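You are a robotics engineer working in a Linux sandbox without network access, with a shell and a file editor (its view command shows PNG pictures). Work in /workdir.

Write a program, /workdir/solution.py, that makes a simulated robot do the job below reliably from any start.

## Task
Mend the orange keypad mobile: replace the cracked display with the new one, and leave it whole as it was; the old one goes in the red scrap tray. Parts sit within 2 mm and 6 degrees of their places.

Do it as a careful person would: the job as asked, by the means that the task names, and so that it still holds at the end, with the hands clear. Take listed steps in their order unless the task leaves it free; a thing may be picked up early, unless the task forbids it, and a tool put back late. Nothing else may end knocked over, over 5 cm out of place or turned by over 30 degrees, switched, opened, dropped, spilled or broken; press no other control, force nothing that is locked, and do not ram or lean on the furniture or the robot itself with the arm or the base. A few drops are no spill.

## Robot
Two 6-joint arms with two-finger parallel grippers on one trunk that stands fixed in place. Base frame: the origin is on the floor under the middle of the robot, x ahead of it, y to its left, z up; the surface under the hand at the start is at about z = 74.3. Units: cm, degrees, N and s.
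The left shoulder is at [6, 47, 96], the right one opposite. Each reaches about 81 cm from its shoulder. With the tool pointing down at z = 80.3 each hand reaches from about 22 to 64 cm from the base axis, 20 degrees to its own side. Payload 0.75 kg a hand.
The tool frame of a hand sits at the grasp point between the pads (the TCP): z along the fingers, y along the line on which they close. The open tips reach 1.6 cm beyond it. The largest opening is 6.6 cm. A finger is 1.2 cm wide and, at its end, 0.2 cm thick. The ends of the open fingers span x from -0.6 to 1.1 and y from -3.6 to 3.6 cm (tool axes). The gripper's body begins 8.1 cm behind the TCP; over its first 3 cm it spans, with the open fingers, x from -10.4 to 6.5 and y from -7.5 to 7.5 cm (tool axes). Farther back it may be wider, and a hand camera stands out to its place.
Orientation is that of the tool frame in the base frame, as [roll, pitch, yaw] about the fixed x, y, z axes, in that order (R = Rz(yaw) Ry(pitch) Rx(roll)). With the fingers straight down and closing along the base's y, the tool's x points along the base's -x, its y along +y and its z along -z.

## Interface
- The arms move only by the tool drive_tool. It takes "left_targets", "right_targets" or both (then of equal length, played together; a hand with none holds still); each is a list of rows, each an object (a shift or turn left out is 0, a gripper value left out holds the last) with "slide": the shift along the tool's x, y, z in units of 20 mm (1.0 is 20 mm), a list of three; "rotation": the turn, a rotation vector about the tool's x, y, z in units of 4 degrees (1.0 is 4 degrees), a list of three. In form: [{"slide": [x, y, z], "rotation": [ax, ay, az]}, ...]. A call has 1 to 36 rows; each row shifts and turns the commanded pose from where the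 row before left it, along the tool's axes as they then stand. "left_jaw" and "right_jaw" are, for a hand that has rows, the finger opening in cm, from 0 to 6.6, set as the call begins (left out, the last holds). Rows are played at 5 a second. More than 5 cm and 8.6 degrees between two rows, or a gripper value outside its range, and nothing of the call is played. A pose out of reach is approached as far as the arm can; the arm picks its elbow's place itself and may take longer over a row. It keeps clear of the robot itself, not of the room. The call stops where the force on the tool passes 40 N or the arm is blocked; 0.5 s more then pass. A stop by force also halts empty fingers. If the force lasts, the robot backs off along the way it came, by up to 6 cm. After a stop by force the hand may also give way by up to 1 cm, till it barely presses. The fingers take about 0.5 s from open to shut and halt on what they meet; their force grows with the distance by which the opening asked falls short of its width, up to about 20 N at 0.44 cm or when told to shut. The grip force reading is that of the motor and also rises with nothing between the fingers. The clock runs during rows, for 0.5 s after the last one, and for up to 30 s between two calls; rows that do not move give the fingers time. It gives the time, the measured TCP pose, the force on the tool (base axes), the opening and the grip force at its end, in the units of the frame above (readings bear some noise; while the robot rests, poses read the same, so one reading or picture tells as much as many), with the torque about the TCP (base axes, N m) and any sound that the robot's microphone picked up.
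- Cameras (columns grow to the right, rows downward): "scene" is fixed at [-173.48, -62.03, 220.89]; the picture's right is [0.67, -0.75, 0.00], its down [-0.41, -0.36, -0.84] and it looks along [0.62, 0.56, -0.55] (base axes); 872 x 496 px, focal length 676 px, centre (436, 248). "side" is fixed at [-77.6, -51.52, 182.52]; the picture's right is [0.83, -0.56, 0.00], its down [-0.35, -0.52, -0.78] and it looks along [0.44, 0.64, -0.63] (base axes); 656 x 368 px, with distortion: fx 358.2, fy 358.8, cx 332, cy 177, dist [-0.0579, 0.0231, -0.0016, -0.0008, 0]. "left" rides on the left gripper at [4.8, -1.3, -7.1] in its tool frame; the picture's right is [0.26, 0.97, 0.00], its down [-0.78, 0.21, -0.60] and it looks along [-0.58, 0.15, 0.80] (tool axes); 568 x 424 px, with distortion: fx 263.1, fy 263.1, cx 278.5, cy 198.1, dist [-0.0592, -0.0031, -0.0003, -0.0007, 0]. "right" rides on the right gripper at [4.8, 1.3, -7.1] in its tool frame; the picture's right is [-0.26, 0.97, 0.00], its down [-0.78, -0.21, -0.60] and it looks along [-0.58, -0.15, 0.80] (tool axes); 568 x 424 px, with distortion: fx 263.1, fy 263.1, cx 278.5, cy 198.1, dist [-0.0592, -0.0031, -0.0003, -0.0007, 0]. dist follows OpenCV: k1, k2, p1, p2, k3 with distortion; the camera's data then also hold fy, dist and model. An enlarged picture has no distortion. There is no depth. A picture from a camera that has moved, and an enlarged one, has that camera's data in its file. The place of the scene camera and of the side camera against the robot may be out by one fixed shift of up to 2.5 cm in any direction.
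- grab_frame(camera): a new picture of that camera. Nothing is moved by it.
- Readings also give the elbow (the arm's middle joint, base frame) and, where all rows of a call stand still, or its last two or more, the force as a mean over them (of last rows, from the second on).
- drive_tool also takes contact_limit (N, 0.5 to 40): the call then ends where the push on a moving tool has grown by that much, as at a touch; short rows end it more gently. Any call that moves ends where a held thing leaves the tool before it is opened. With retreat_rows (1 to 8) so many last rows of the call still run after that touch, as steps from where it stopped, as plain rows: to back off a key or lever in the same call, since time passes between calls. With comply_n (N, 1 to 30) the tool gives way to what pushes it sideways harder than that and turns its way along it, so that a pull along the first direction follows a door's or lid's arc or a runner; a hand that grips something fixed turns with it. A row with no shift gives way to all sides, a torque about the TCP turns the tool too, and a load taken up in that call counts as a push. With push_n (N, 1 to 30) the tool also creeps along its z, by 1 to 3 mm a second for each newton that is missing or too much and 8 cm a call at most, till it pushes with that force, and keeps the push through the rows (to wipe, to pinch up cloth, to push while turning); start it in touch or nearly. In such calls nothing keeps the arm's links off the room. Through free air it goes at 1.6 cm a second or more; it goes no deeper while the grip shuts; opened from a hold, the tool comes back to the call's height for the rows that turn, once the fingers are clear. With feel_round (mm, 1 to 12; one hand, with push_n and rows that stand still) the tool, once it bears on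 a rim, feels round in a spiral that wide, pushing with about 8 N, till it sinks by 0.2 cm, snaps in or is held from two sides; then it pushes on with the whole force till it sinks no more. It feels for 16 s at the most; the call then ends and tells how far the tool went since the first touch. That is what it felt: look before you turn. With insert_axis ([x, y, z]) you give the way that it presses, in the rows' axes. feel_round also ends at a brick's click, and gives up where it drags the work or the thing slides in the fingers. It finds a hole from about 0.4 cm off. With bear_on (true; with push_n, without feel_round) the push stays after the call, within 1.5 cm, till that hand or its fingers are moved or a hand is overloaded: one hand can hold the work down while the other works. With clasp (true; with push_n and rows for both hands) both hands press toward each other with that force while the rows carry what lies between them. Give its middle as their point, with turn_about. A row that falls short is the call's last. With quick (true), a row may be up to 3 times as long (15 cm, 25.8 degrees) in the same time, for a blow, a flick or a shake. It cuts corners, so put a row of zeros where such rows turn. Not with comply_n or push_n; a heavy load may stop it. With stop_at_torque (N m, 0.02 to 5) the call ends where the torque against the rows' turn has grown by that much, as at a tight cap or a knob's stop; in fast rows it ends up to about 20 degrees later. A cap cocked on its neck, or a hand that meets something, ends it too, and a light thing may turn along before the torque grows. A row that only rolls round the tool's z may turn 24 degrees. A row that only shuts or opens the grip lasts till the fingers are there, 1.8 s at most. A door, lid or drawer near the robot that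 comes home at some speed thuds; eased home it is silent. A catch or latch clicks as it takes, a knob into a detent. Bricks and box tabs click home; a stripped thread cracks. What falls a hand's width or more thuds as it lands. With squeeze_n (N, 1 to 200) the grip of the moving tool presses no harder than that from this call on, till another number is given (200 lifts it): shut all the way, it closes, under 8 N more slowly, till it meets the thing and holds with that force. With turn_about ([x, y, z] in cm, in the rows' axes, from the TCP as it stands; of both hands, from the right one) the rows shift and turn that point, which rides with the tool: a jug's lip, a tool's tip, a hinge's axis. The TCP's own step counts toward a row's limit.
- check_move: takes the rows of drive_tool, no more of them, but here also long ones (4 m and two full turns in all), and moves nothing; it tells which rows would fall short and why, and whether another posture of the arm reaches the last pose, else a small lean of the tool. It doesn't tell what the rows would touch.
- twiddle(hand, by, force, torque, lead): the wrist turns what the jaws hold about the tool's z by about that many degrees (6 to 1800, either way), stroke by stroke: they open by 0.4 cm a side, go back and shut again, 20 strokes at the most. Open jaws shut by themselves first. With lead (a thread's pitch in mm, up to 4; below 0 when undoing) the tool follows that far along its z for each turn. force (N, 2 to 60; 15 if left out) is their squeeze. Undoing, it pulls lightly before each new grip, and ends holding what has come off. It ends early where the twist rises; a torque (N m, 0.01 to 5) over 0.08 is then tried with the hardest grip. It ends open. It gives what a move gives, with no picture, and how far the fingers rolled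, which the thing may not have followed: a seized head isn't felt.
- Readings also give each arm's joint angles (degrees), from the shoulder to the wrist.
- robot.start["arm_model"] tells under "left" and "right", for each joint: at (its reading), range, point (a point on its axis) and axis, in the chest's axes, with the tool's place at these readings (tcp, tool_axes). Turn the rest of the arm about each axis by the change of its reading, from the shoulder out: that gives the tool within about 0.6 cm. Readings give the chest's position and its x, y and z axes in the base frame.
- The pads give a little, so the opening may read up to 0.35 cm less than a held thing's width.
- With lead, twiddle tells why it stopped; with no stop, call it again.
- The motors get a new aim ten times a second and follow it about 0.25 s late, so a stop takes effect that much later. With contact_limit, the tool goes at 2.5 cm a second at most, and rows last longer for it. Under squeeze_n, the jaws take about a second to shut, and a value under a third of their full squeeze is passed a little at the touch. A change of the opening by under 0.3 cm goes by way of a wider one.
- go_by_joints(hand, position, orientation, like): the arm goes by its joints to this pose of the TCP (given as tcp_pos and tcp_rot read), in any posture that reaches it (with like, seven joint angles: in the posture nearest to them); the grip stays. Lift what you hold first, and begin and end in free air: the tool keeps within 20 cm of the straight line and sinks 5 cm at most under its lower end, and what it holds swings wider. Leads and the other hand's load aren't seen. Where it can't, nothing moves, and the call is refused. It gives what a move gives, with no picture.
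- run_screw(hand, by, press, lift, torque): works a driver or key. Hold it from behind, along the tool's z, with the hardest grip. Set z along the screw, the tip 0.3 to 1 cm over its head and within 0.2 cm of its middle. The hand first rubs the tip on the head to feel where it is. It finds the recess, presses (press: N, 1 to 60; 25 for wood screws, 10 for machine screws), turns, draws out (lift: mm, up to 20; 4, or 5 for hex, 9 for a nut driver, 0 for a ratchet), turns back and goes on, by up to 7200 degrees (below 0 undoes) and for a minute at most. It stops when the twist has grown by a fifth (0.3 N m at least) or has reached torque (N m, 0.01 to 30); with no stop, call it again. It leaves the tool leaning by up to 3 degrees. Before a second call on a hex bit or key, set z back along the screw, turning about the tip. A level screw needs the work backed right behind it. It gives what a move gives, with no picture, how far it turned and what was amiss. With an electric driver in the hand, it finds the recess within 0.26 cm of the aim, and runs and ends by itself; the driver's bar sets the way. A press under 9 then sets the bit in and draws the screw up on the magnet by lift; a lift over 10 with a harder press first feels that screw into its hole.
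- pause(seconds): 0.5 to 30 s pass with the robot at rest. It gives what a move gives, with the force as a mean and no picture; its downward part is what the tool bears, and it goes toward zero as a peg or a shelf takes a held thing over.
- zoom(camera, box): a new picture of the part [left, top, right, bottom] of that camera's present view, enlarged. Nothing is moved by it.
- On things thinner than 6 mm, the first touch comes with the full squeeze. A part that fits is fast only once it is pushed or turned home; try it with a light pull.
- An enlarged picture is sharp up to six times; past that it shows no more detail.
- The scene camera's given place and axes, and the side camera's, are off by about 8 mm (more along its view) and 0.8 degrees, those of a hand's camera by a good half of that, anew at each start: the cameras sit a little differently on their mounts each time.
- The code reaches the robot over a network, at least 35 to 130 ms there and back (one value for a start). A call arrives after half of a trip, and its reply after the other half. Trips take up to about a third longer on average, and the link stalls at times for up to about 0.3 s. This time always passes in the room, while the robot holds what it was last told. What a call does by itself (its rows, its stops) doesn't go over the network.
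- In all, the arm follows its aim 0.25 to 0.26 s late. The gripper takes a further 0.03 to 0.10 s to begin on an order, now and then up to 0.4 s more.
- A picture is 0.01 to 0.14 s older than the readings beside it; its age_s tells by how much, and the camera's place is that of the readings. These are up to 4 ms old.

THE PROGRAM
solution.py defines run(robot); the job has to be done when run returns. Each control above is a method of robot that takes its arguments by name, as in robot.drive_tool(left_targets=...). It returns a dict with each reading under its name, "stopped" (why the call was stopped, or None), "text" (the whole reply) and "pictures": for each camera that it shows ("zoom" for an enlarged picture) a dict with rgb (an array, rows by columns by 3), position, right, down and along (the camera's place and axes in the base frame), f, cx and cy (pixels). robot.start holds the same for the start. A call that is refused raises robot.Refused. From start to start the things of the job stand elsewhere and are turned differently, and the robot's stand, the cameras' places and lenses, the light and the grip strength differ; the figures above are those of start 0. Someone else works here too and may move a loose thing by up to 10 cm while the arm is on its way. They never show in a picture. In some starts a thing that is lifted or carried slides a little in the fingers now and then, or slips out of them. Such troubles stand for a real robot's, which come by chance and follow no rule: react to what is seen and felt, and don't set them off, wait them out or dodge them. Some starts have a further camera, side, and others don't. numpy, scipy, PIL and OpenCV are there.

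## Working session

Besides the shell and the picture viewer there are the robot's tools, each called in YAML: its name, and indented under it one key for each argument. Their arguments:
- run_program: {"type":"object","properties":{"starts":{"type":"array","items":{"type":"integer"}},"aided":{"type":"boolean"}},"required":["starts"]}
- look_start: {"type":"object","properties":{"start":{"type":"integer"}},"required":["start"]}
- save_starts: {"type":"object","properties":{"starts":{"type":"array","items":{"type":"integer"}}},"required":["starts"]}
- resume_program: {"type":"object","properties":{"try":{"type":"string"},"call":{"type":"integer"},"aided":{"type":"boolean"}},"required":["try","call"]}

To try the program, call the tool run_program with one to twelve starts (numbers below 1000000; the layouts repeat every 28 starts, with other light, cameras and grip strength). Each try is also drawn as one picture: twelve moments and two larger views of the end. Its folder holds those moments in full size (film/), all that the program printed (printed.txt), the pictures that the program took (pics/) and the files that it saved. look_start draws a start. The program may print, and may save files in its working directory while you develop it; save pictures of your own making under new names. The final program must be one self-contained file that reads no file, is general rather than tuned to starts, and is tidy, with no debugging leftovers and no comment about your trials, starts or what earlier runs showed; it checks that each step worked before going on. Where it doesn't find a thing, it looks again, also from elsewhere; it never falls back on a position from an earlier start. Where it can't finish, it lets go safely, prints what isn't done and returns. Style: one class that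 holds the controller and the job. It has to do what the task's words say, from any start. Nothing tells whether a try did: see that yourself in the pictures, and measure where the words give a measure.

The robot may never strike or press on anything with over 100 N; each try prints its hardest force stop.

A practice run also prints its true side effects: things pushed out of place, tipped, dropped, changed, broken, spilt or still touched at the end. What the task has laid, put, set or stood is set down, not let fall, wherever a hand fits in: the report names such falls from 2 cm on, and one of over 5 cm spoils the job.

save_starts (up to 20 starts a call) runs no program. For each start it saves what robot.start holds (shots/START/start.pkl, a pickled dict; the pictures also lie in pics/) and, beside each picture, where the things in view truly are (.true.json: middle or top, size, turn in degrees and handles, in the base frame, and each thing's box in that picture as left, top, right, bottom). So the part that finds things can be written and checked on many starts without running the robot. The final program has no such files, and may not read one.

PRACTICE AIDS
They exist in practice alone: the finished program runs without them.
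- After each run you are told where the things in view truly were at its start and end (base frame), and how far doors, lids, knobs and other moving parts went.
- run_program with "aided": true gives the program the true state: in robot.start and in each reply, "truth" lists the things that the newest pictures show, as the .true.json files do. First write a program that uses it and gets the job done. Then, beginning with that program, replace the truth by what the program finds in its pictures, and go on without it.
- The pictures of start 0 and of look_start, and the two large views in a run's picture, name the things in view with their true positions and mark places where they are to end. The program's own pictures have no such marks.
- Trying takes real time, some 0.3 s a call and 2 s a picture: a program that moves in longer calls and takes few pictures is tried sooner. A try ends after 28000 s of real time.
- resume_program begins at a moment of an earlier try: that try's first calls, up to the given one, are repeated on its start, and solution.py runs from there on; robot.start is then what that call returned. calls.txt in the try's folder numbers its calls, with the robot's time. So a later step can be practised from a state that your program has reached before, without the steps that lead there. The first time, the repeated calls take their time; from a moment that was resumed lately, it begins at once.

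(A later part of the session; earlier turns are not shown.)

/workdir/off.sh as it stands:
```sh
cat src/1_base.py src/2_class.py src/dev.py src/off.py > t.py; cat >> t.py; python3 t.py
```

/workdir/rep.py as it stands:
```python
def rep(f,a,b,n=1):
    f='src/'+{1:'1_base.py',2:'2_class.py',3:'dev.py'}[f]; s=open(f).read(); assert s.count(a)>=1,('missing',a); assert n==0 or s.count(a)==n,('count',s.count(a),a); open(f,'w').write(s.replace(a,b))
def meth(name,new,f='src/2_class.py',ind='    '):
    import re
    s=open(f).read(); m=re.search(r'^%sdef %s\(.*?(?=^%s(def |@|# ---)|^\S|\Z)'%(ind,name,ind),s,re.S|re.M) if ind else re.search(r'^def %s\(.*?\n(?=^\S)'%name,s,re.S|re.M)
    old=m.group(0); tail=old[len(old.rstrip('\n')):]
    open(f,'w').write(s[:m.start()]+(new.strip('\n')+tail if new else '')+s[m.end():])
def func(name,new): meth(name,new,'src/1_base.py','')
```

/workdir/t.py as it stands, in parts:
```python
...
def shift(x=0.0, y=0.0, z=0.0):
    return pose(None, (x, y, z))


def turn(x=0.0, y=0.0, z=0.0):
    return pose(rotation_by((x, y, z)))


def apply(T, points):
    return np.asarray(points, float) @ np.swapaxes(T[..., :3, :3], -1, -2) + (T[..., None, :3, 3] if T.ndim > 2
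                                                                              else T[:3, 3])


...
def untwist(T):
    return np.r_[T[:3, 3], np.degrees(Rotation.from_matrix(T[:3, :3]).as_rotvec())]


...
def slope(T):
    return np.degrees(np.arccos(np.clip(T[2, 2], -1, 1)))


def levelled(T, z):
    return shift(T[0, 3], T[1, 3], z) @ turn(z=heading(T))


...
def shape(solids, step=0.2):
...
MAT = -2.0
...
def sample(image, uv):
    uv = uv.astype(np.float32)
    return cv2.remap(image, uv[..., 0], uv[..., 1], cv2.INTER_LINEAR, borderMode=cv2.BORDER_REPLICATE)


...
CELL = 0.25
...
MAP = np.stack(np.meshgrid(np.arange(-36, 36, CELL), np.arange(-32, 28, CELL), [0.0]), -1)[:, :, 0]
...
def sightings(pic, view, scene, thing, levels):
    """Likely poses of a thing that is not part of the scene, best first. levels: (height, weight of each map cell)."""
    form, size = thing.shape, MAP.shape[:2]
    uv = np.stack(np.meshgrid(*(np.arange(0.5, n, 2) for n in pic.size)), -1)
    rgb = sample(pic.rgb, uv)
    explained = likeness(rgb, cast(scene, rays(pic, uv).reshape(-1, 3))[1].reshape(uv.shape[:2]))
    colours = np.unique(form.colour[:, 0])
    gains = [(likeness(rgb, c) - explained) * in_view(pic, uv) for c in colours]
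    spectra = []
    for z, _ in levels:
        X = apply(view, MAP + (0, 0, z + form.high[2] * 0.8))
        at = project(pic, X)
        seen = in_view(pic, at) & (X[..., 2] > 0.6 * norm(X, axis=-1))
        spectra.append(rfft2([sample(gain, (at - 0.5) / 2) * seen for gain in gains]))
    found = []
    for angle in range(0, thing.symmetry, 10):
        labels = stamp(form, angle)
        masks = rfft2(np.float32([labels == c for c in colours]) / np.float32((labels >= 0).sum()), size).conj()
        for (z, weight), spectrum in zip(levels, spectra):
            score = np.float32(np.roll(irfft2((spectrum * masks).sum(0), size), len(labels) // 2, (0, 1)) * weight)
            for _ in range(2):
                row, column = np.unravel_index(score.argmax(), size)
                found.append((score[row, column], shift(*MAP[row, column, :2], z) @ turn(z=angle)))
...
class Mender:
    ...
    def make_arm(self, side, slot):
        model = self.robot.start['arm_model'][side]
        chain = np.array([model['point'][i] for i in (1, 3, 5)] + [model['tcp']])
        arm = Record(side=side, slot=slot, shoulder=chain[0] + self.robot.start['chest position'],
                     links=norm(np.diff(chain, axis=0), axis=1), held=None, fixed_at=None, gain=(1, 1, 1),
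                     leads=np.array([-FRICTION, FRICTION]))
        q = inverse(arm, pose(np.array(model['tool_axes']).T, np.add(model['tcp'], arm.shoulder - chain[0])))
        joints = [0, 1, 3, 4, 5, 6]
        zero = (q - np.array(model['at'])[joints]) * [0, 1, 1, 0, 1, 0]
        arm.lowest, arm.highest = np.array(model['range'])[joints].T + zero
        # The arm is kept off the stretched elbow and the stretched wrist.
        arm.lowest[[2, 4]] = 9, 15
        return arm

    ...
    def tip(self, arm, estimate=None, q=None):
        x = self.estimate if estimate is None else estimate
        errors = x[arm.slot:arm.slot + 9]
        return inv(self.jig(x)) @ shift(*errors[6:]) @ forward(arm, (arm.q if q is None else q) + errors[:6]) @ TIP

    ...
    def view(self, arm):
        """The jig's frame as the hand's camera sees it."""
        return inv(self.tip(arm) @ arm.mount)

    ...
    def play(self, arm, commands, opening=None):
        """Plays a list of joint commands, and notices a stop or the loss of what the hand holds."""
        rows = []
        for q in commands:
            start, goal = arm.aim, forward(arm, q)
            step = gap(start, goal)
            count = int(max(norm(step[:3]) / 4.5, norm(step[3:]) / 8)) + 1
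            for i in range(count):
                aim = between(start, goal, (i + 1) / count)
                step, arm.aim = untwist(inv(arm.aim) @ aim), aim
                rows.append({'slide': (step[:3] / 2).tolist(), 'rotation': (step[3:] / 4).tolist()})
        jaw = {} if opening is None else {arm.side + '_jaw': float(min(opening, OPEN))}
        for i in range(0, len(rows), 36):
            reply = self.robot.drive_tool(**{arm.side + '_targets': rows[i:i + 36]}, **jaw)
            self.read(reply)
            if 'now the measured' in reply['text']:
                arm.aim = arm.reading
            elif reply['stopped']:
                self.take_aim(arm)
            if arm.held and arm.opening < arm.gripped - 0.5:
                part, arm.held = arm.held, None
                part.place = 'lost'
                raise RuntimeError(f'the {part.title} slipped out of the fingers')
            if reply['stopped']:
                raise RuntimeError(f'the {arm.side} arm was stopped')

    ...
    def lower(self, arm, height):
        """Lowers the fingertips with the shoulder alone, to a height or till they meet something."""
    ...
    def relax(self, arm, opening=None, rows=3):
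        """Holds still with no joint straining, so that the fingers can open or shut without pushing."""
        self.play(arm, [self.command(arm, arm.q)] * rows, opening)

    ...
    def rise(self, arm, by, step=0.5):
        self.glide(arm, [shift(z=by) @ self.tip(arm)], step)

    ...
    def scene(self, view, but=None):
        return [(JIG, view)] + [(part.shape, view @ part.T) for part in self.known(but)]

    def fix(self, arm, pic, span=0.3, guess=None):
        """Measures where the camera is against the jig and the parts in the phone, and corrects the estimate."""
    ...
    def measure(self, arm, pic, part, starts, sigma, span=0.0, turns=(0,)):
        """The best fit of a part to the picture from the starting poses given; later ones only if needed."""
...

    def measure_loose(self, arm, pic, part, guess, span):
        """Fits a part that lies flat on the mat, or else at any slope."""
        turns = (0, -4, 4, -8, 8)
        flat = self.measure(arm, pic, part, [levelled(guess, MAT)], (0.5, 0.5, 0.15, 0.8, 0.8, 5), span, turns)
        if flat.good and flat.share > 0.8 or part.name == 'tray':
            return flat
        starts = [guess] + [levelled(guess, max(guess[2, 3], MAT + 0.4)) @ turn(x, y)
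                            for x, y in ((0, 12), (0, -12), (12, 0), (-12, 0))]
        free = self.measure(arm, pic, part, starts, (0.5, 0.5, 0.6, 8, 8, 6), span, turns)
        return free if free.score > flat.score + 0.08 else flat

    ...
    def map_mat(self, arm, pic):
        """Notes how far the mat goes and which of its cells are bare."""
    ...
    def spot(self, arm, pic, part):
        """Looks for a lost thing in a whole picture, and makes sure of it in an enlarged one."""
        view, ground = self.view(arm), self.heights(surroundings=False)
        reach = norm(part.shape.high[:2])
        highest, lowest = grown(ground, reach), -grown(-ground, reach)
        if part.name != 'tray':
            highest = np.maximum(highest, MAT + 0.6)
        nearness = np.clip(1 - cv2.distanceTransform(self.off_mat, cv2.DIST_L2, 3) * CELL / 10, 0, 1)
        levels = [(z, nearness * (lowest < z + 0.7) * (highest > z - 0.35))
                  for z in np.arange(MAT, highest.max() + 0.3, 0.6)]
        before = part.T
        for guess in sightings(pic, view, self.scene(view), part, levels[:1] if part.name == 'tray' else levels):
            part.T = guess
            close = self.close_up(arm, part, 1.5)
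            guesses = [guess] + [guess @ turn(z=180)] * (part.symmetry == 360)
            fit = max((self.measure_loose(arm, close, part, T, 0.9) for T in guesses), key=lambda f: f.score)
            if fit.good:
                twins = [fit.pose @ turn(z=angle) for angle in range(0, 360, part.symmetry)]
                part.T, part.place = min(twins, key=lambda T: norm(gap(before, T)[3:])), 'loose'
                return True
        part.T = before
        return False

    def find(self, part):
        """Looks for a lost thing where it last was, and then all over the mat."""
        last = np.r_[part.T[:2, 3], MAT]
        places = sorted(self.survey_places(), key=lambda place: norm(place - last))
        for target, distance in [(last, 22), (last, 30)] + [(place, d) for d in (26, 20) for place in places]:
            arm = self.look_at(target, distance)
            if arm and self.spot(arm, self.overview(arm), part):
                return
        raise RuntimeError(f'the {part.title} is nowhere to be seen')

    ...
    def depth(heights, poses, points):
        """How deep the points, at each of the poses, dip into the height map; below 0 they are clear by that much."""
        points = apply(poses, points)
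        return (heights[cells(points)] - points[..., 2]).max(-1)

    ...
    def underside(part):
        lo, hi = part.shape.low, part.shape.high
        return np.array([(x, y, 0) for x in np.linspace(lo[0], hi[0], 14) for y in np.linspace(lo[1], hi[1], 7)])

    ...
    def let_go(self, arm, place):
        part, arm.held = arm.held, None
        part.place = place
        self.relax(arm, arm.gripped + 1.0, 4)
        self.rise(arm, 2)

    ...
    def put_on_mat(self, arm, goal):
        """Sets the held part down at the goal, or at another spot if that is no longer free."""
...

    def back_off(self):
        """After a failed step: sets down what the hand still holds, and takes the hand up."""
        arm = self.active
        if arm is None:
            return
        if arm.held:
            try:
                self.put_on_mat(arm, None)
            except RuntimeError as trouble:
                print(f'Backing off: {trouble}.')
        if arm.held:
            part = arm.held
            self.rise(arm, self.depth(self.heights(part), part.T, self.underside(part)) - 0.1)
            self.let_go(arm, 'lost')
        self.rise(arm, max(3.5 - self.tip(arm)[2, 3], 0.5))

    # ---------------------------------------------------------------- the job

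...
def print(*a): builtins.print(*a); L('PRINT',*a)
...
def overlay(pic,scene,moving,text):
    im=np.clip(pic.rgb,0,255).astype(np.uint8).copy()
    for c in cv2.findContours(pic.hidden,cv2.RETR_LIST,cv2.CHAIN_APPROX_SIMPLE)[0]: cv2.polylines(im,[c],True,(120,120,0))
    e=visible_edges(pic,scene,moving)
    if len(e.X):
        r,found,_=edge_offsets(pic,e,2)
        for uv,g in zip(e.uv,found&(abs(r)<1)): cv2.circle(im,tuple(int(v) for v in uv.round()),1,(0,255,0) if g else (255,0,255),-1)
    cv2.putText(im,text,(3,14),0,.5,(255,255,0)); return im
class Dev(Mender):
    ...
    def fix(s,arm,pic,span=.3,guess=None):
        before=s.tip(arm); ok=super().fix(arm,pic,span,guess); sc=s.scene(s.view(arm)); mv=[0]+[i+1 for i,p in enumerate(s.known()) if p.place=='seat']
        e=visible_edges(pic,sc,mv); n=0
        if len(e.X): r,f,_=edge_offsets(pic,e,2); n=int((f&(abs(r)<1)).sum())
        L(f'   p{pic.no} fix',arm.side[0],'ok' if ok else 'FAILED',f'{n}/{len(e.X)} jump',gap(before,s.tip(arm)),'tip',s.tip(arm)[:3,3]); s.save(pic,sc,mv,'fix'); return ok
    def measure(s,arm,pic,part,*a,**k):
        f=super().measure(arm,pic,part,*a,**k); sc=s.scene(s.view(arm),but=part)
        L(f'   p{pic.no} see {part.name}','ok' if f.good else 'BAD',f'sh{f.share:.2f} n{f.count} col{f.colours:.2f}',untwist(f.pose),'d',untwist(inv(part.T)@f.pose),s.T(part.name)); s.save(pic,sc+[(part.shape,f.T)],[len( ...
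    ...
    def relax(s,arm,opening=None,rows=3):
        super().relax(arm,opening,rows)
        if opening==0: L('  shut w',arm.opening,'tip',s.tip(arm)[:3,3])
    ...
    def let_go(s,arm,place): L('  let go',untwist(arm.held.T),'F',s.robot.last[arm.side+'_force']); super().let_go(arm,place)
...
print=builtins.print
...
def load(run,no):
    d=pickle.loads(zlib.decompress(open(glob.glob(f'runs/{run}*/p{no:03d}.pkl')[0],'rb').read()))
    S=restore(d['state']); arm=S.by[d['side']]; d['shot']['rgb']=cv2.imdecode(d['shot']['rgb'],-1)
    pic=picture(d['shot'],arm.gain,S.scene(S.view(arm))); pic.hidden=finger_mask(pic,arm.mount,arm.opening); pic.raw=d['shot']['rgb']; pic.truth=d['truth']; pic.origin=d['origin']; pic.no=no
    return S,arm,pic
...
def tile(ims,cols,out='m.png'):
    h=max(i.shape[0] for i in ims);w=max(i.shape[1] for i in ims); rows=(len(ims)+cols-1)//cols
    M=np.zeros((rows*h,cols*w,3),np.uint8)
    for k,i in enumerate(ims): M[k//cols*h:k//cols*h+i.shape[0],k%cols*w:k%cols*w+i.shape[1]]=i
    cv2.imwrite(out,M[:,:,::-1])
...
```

```bash
cd /workdir && python3 - <<'E'
from rep import *
rep(1,"""        spectra.append(rfft2([sample(gain, (at - 0.5) / 2) * seen for gain in gains]))
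""","""        maps = [sample(gain, (at - 0.5) / 2) * seen for gain in gains]
        spectra.append(rfft2([m - cv2.morphologyEx(np.maximum(m, 0), cv2.MORPH_OPEN, too_wide) for m in maps]))
""")
rep(1,"""    spectra = []
""","""    spectra, too_wide = [], disk(form.high[:2].min() + 1)
""")
func('grown','''
def disk(radius):
    return cv2.getStructuringElement(cv2.MORPH_ELLIPSE, (2 * round(radius / CELL) + 1,) * 2)


def grown(image, margin):
    return cv2.dilate(image, disk(margin))
''')
rep(2,"""        nearness = np.clip(1 - cv2.distanceTransform(self.off_mat, cv2.DIST_L2, 3) * CELL / 10, 0, 1)
""","""        nearness = np.clip(1 - cv2.distanceTransform(self.off_mat, cv2.DIST_L2, 3) * CELL / 10, 0, 1)
        nearness *= 0.7 + 0.3 * np.exp(-(norm(MAP[..., :2] - part.T[:2, 3], axis=-1) / 6) ** 2)
""")
rep(2,"""        \"\"\"Fits a part that lies flat on the mat, or else at any slope.\"\"\"
        turns = (0, -4, 4, -8, 8)
        flat = self.measure(arm, pic, part, [levelled(guess, MAT)], (0.5, 0.5, 0.15, 0.8, 0.8, 5), span, turns)
        if flat.good and flat.share > 0.8 or part.name == 'tray':
            return flat
        starts = [guess] + [levelled(guess, max(guess[2, 3], MAT + 0.4)) @ turn(x, y)
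                            for x, y in ((0, 12), (0, -12), (12, 0), (-12, 0))]
""","""        \"\"\"Fits a part that lies flat on what is under it, or else at any slope.\"\"\"
        turns, level = (0, -4, 4, -8, 8), self.rested(arm, part, guess)
        flat = self.measure(arm, pic, part, [level], (0.5, 0.5, 0.15, 0.8, 0.8, 5), span, turns)
        if flat.good and flat.share > 0.8 or part.name == 'tray':
            return flat
        raised = shift(z=0.4 * (level[2, 3] < MAT + 0.1)) @ level
        starts = [guess] + [raised @ turn(x, y) for x, y in ((0, 12), (0, -12), (12, 0), (-12, 0))]
""")
rep(2,"""    def measure_loose(self""","""    def rested(self, arm, part, T):
        \"\"\"The level pose on the camera's line of sight through T in which a part rests on the things under it.\"\"\"
        heights, T = self.heights(part, surroundings=False), levelled(T, T[2, 3])
        ray = apply(T, (0, 0, part.shape.high[2])) - (self.tip(arm) @ arm.mount)[:3, 3]
        rises = np.arange(MAT, heights.max() + 0.1, 0.1) - T[2, 3]
        poses = np.array([shift(*ray / ray[2] * rise) @ T for rise in rises])
        return poses[np.argmax(self.depth(heights, poses, self.underside(part) * 0.85) < 0.06)]

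    def measure_loose(self""")
rep(2,"if arm.held and arm.opening < arm.gripped - 0.5:","if arm.held and (arm.opening < arm.gripped - 0.5 or 'left the tool' in reply['text']):")
rep(2,"held=None, fixed_at","held=None, gripped=0.0, fixed_at")
meth('back_off','''
    def back_off(self):
        """After a failed step: sets down what the hand still holds, opens it and takes it up."""
        arm = self.active
        for attempt in range(4 if arm else 0):
            try:
                if arm.held and attempt == 0:
                    self.put_on_mat(arm, None)
                elif arm.held:
                    part = arm.held
                    self.lower(arm, self.tip(arm)[2, 3] + self.depth(self.heights(part), part.T, self.underside(part)))
                    self.let_go(arm, 'lost')
                self.relax(arm, max(arm.opening, arm.gripped + 0.6))
                return self.rise(arm, max(3.5 - self.tip(arm)[2, 3], 0.5))
            except RuntimeError as trouble:
                print(f'Backing off: {trouble}.')
''')
rep(2,"for target, distance in [(last, 22), (last, 30)]","for target, distance in [(last, 20), (last, 28)]")
E
sh off.sh <<'E'
ims=[]
for no in (76,80,84,88,92,98):
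    S,arm,pic=load('025',no); S.fix(arm,pic,.8); p=S.parts['camera']; p.place='lost'
    got=[]; sight=sightings
    def spy(*a):
        r=sight(*a); got.extend(r); return []
    sightings=spy; t=time.time(); S.spot(arm,pic,p); sightings=sight
    print(no,[untwist(T)[[0,1,2,5]] for T in got],'%.1fs'%(time.time()-t))
for no in (75,77,95,97,100):
    S,arm,pic=load('025',no); p=S.parts['camera']; p.place='lost'
    f=S.measure_loose(arm,pic,p,p.T,.9); print(no,untwist(p.T),untwist(S.rested(arm,p,p.T)),'->',untwist(f.pose),f.share,f.count,f.colours,f.good)
    sc=S.scene(S.view(arm)); ims.append(overlay(pic,sc+[(p.shape,f.T)],[len(sc)],str(no)))
tile(ims,3)
for no in (9,12,13):
  for n in ('new','tray'):
    S,arm,pic=load('025',no); S.fix(arm,pic,.8); S.map_mat(arm,pic); p=S.parts[n]; p.place='lost'; p.T=p.seat
    got=[]; sightings=spy; S.spot(arm,pic,p); sightings=sight
    print(no,n,[untwist(T)[[0,1,2,5]] for T in got])
E
```

```text
76 [array([5.25, 0.  , 0.4 , 0.  ]), array([  0.5, -23.5,  -1.4,  20. ]), array([32.25,  8.25, -1.4 ,  0.  ])] 1.3s
80 [array([5.25, 0.  , 0.4 , 0.  ])] 1.2s
84 [] 1.3s
88 [array([5. , 0. , 0.4, 0. ]), array([ 11.5 , -23.75,  -1.4 ,  20.  ]), array([ 12.75, -24.75,  -2.  ,  20.  ])] 1.1s
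92 [array([ 5.5 , -0.25,  0.4 ,  0.  ]), array([  6.25, -23.5 ,  -1.4 ,  20.  ]), array([  7.75, -24.25,  -2.  ,  40.  ])] 1.3s
98 [array([5.25, 0.  , 0.4 , 0.  ]), array([  1.75, -23.25,  -1.4 ,  20.  ]), array([32.  ,  8.25, -1.4 ,  0.  ])] 1.2s
75 [ 5.19  0.14  1.15 -0.03  0.09  0.43] [5.13 0.19 1.5  0.   0.   0.43] -> [ 5.14  0.08  1.23 12.08  7.25  1.95] 0.5773195876288659 56 0.30204200744628906 True
77 [5.25 0.   0.4  0.   0.   0.  ] [5.01 0.2  1.5  0.   0.   0.  ] -> [ 5.29  0.07  0.87 23.01  2.48  0.49] 0.7926829268292683 65 0.4427528977394104 True
95 [ 5.5  -0.25  0.4   0.    0.    0.  ] [4.76 0.21 1.5  0.   0.   0.  ] -> [ 5.05  0.12  1.23 25.33  4.38 -5.01] 0.7872340425531915 74 0.6175249814987183 True
97 [ 5.69 -0.5   0.32 13.86 -0.35 -0.04] [ 5.55 -1.09  1.7   0.    0.   -0.08] -> [ 5.22  0.15  1.22 19.58 -1.65  2.86] 0.8 64 0.3367816209793091 True
100 [5.25 0.   0.4  0.   0.   0.  ] [5.02 0.18 1.5  0.   0.   0.  ] -> [ 5.22  0.06  1.49 -0.01  0.   -0.36] 0.3402061855670103 33 0.3014856278896332 False
9 new [array([15.75,  6.25, -2.  ,  0.  ]), array([22.5, 15. , -1.4,  0. ]), array([ 30.,   8.,  -2., -90.])]
9 tray [array([20.  , -6.25, -2.  ,  0.  ])]
12 new [array([ 28.25,  13.75,  -1.4 , -30.  ]), array([ 30.  ,  -4.25,  -2.  , -90.  ]), array([30.  ,  4.75, -2.  , 90.  ])]
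12 tray [array([20.  , -6.25, -2.  ,  0.  ])]
13 new [array([16. ,  6.5, -2. , 10. ])]
13 tray [array([20.  , -6.25, -2.  ,  0.  ])]
```

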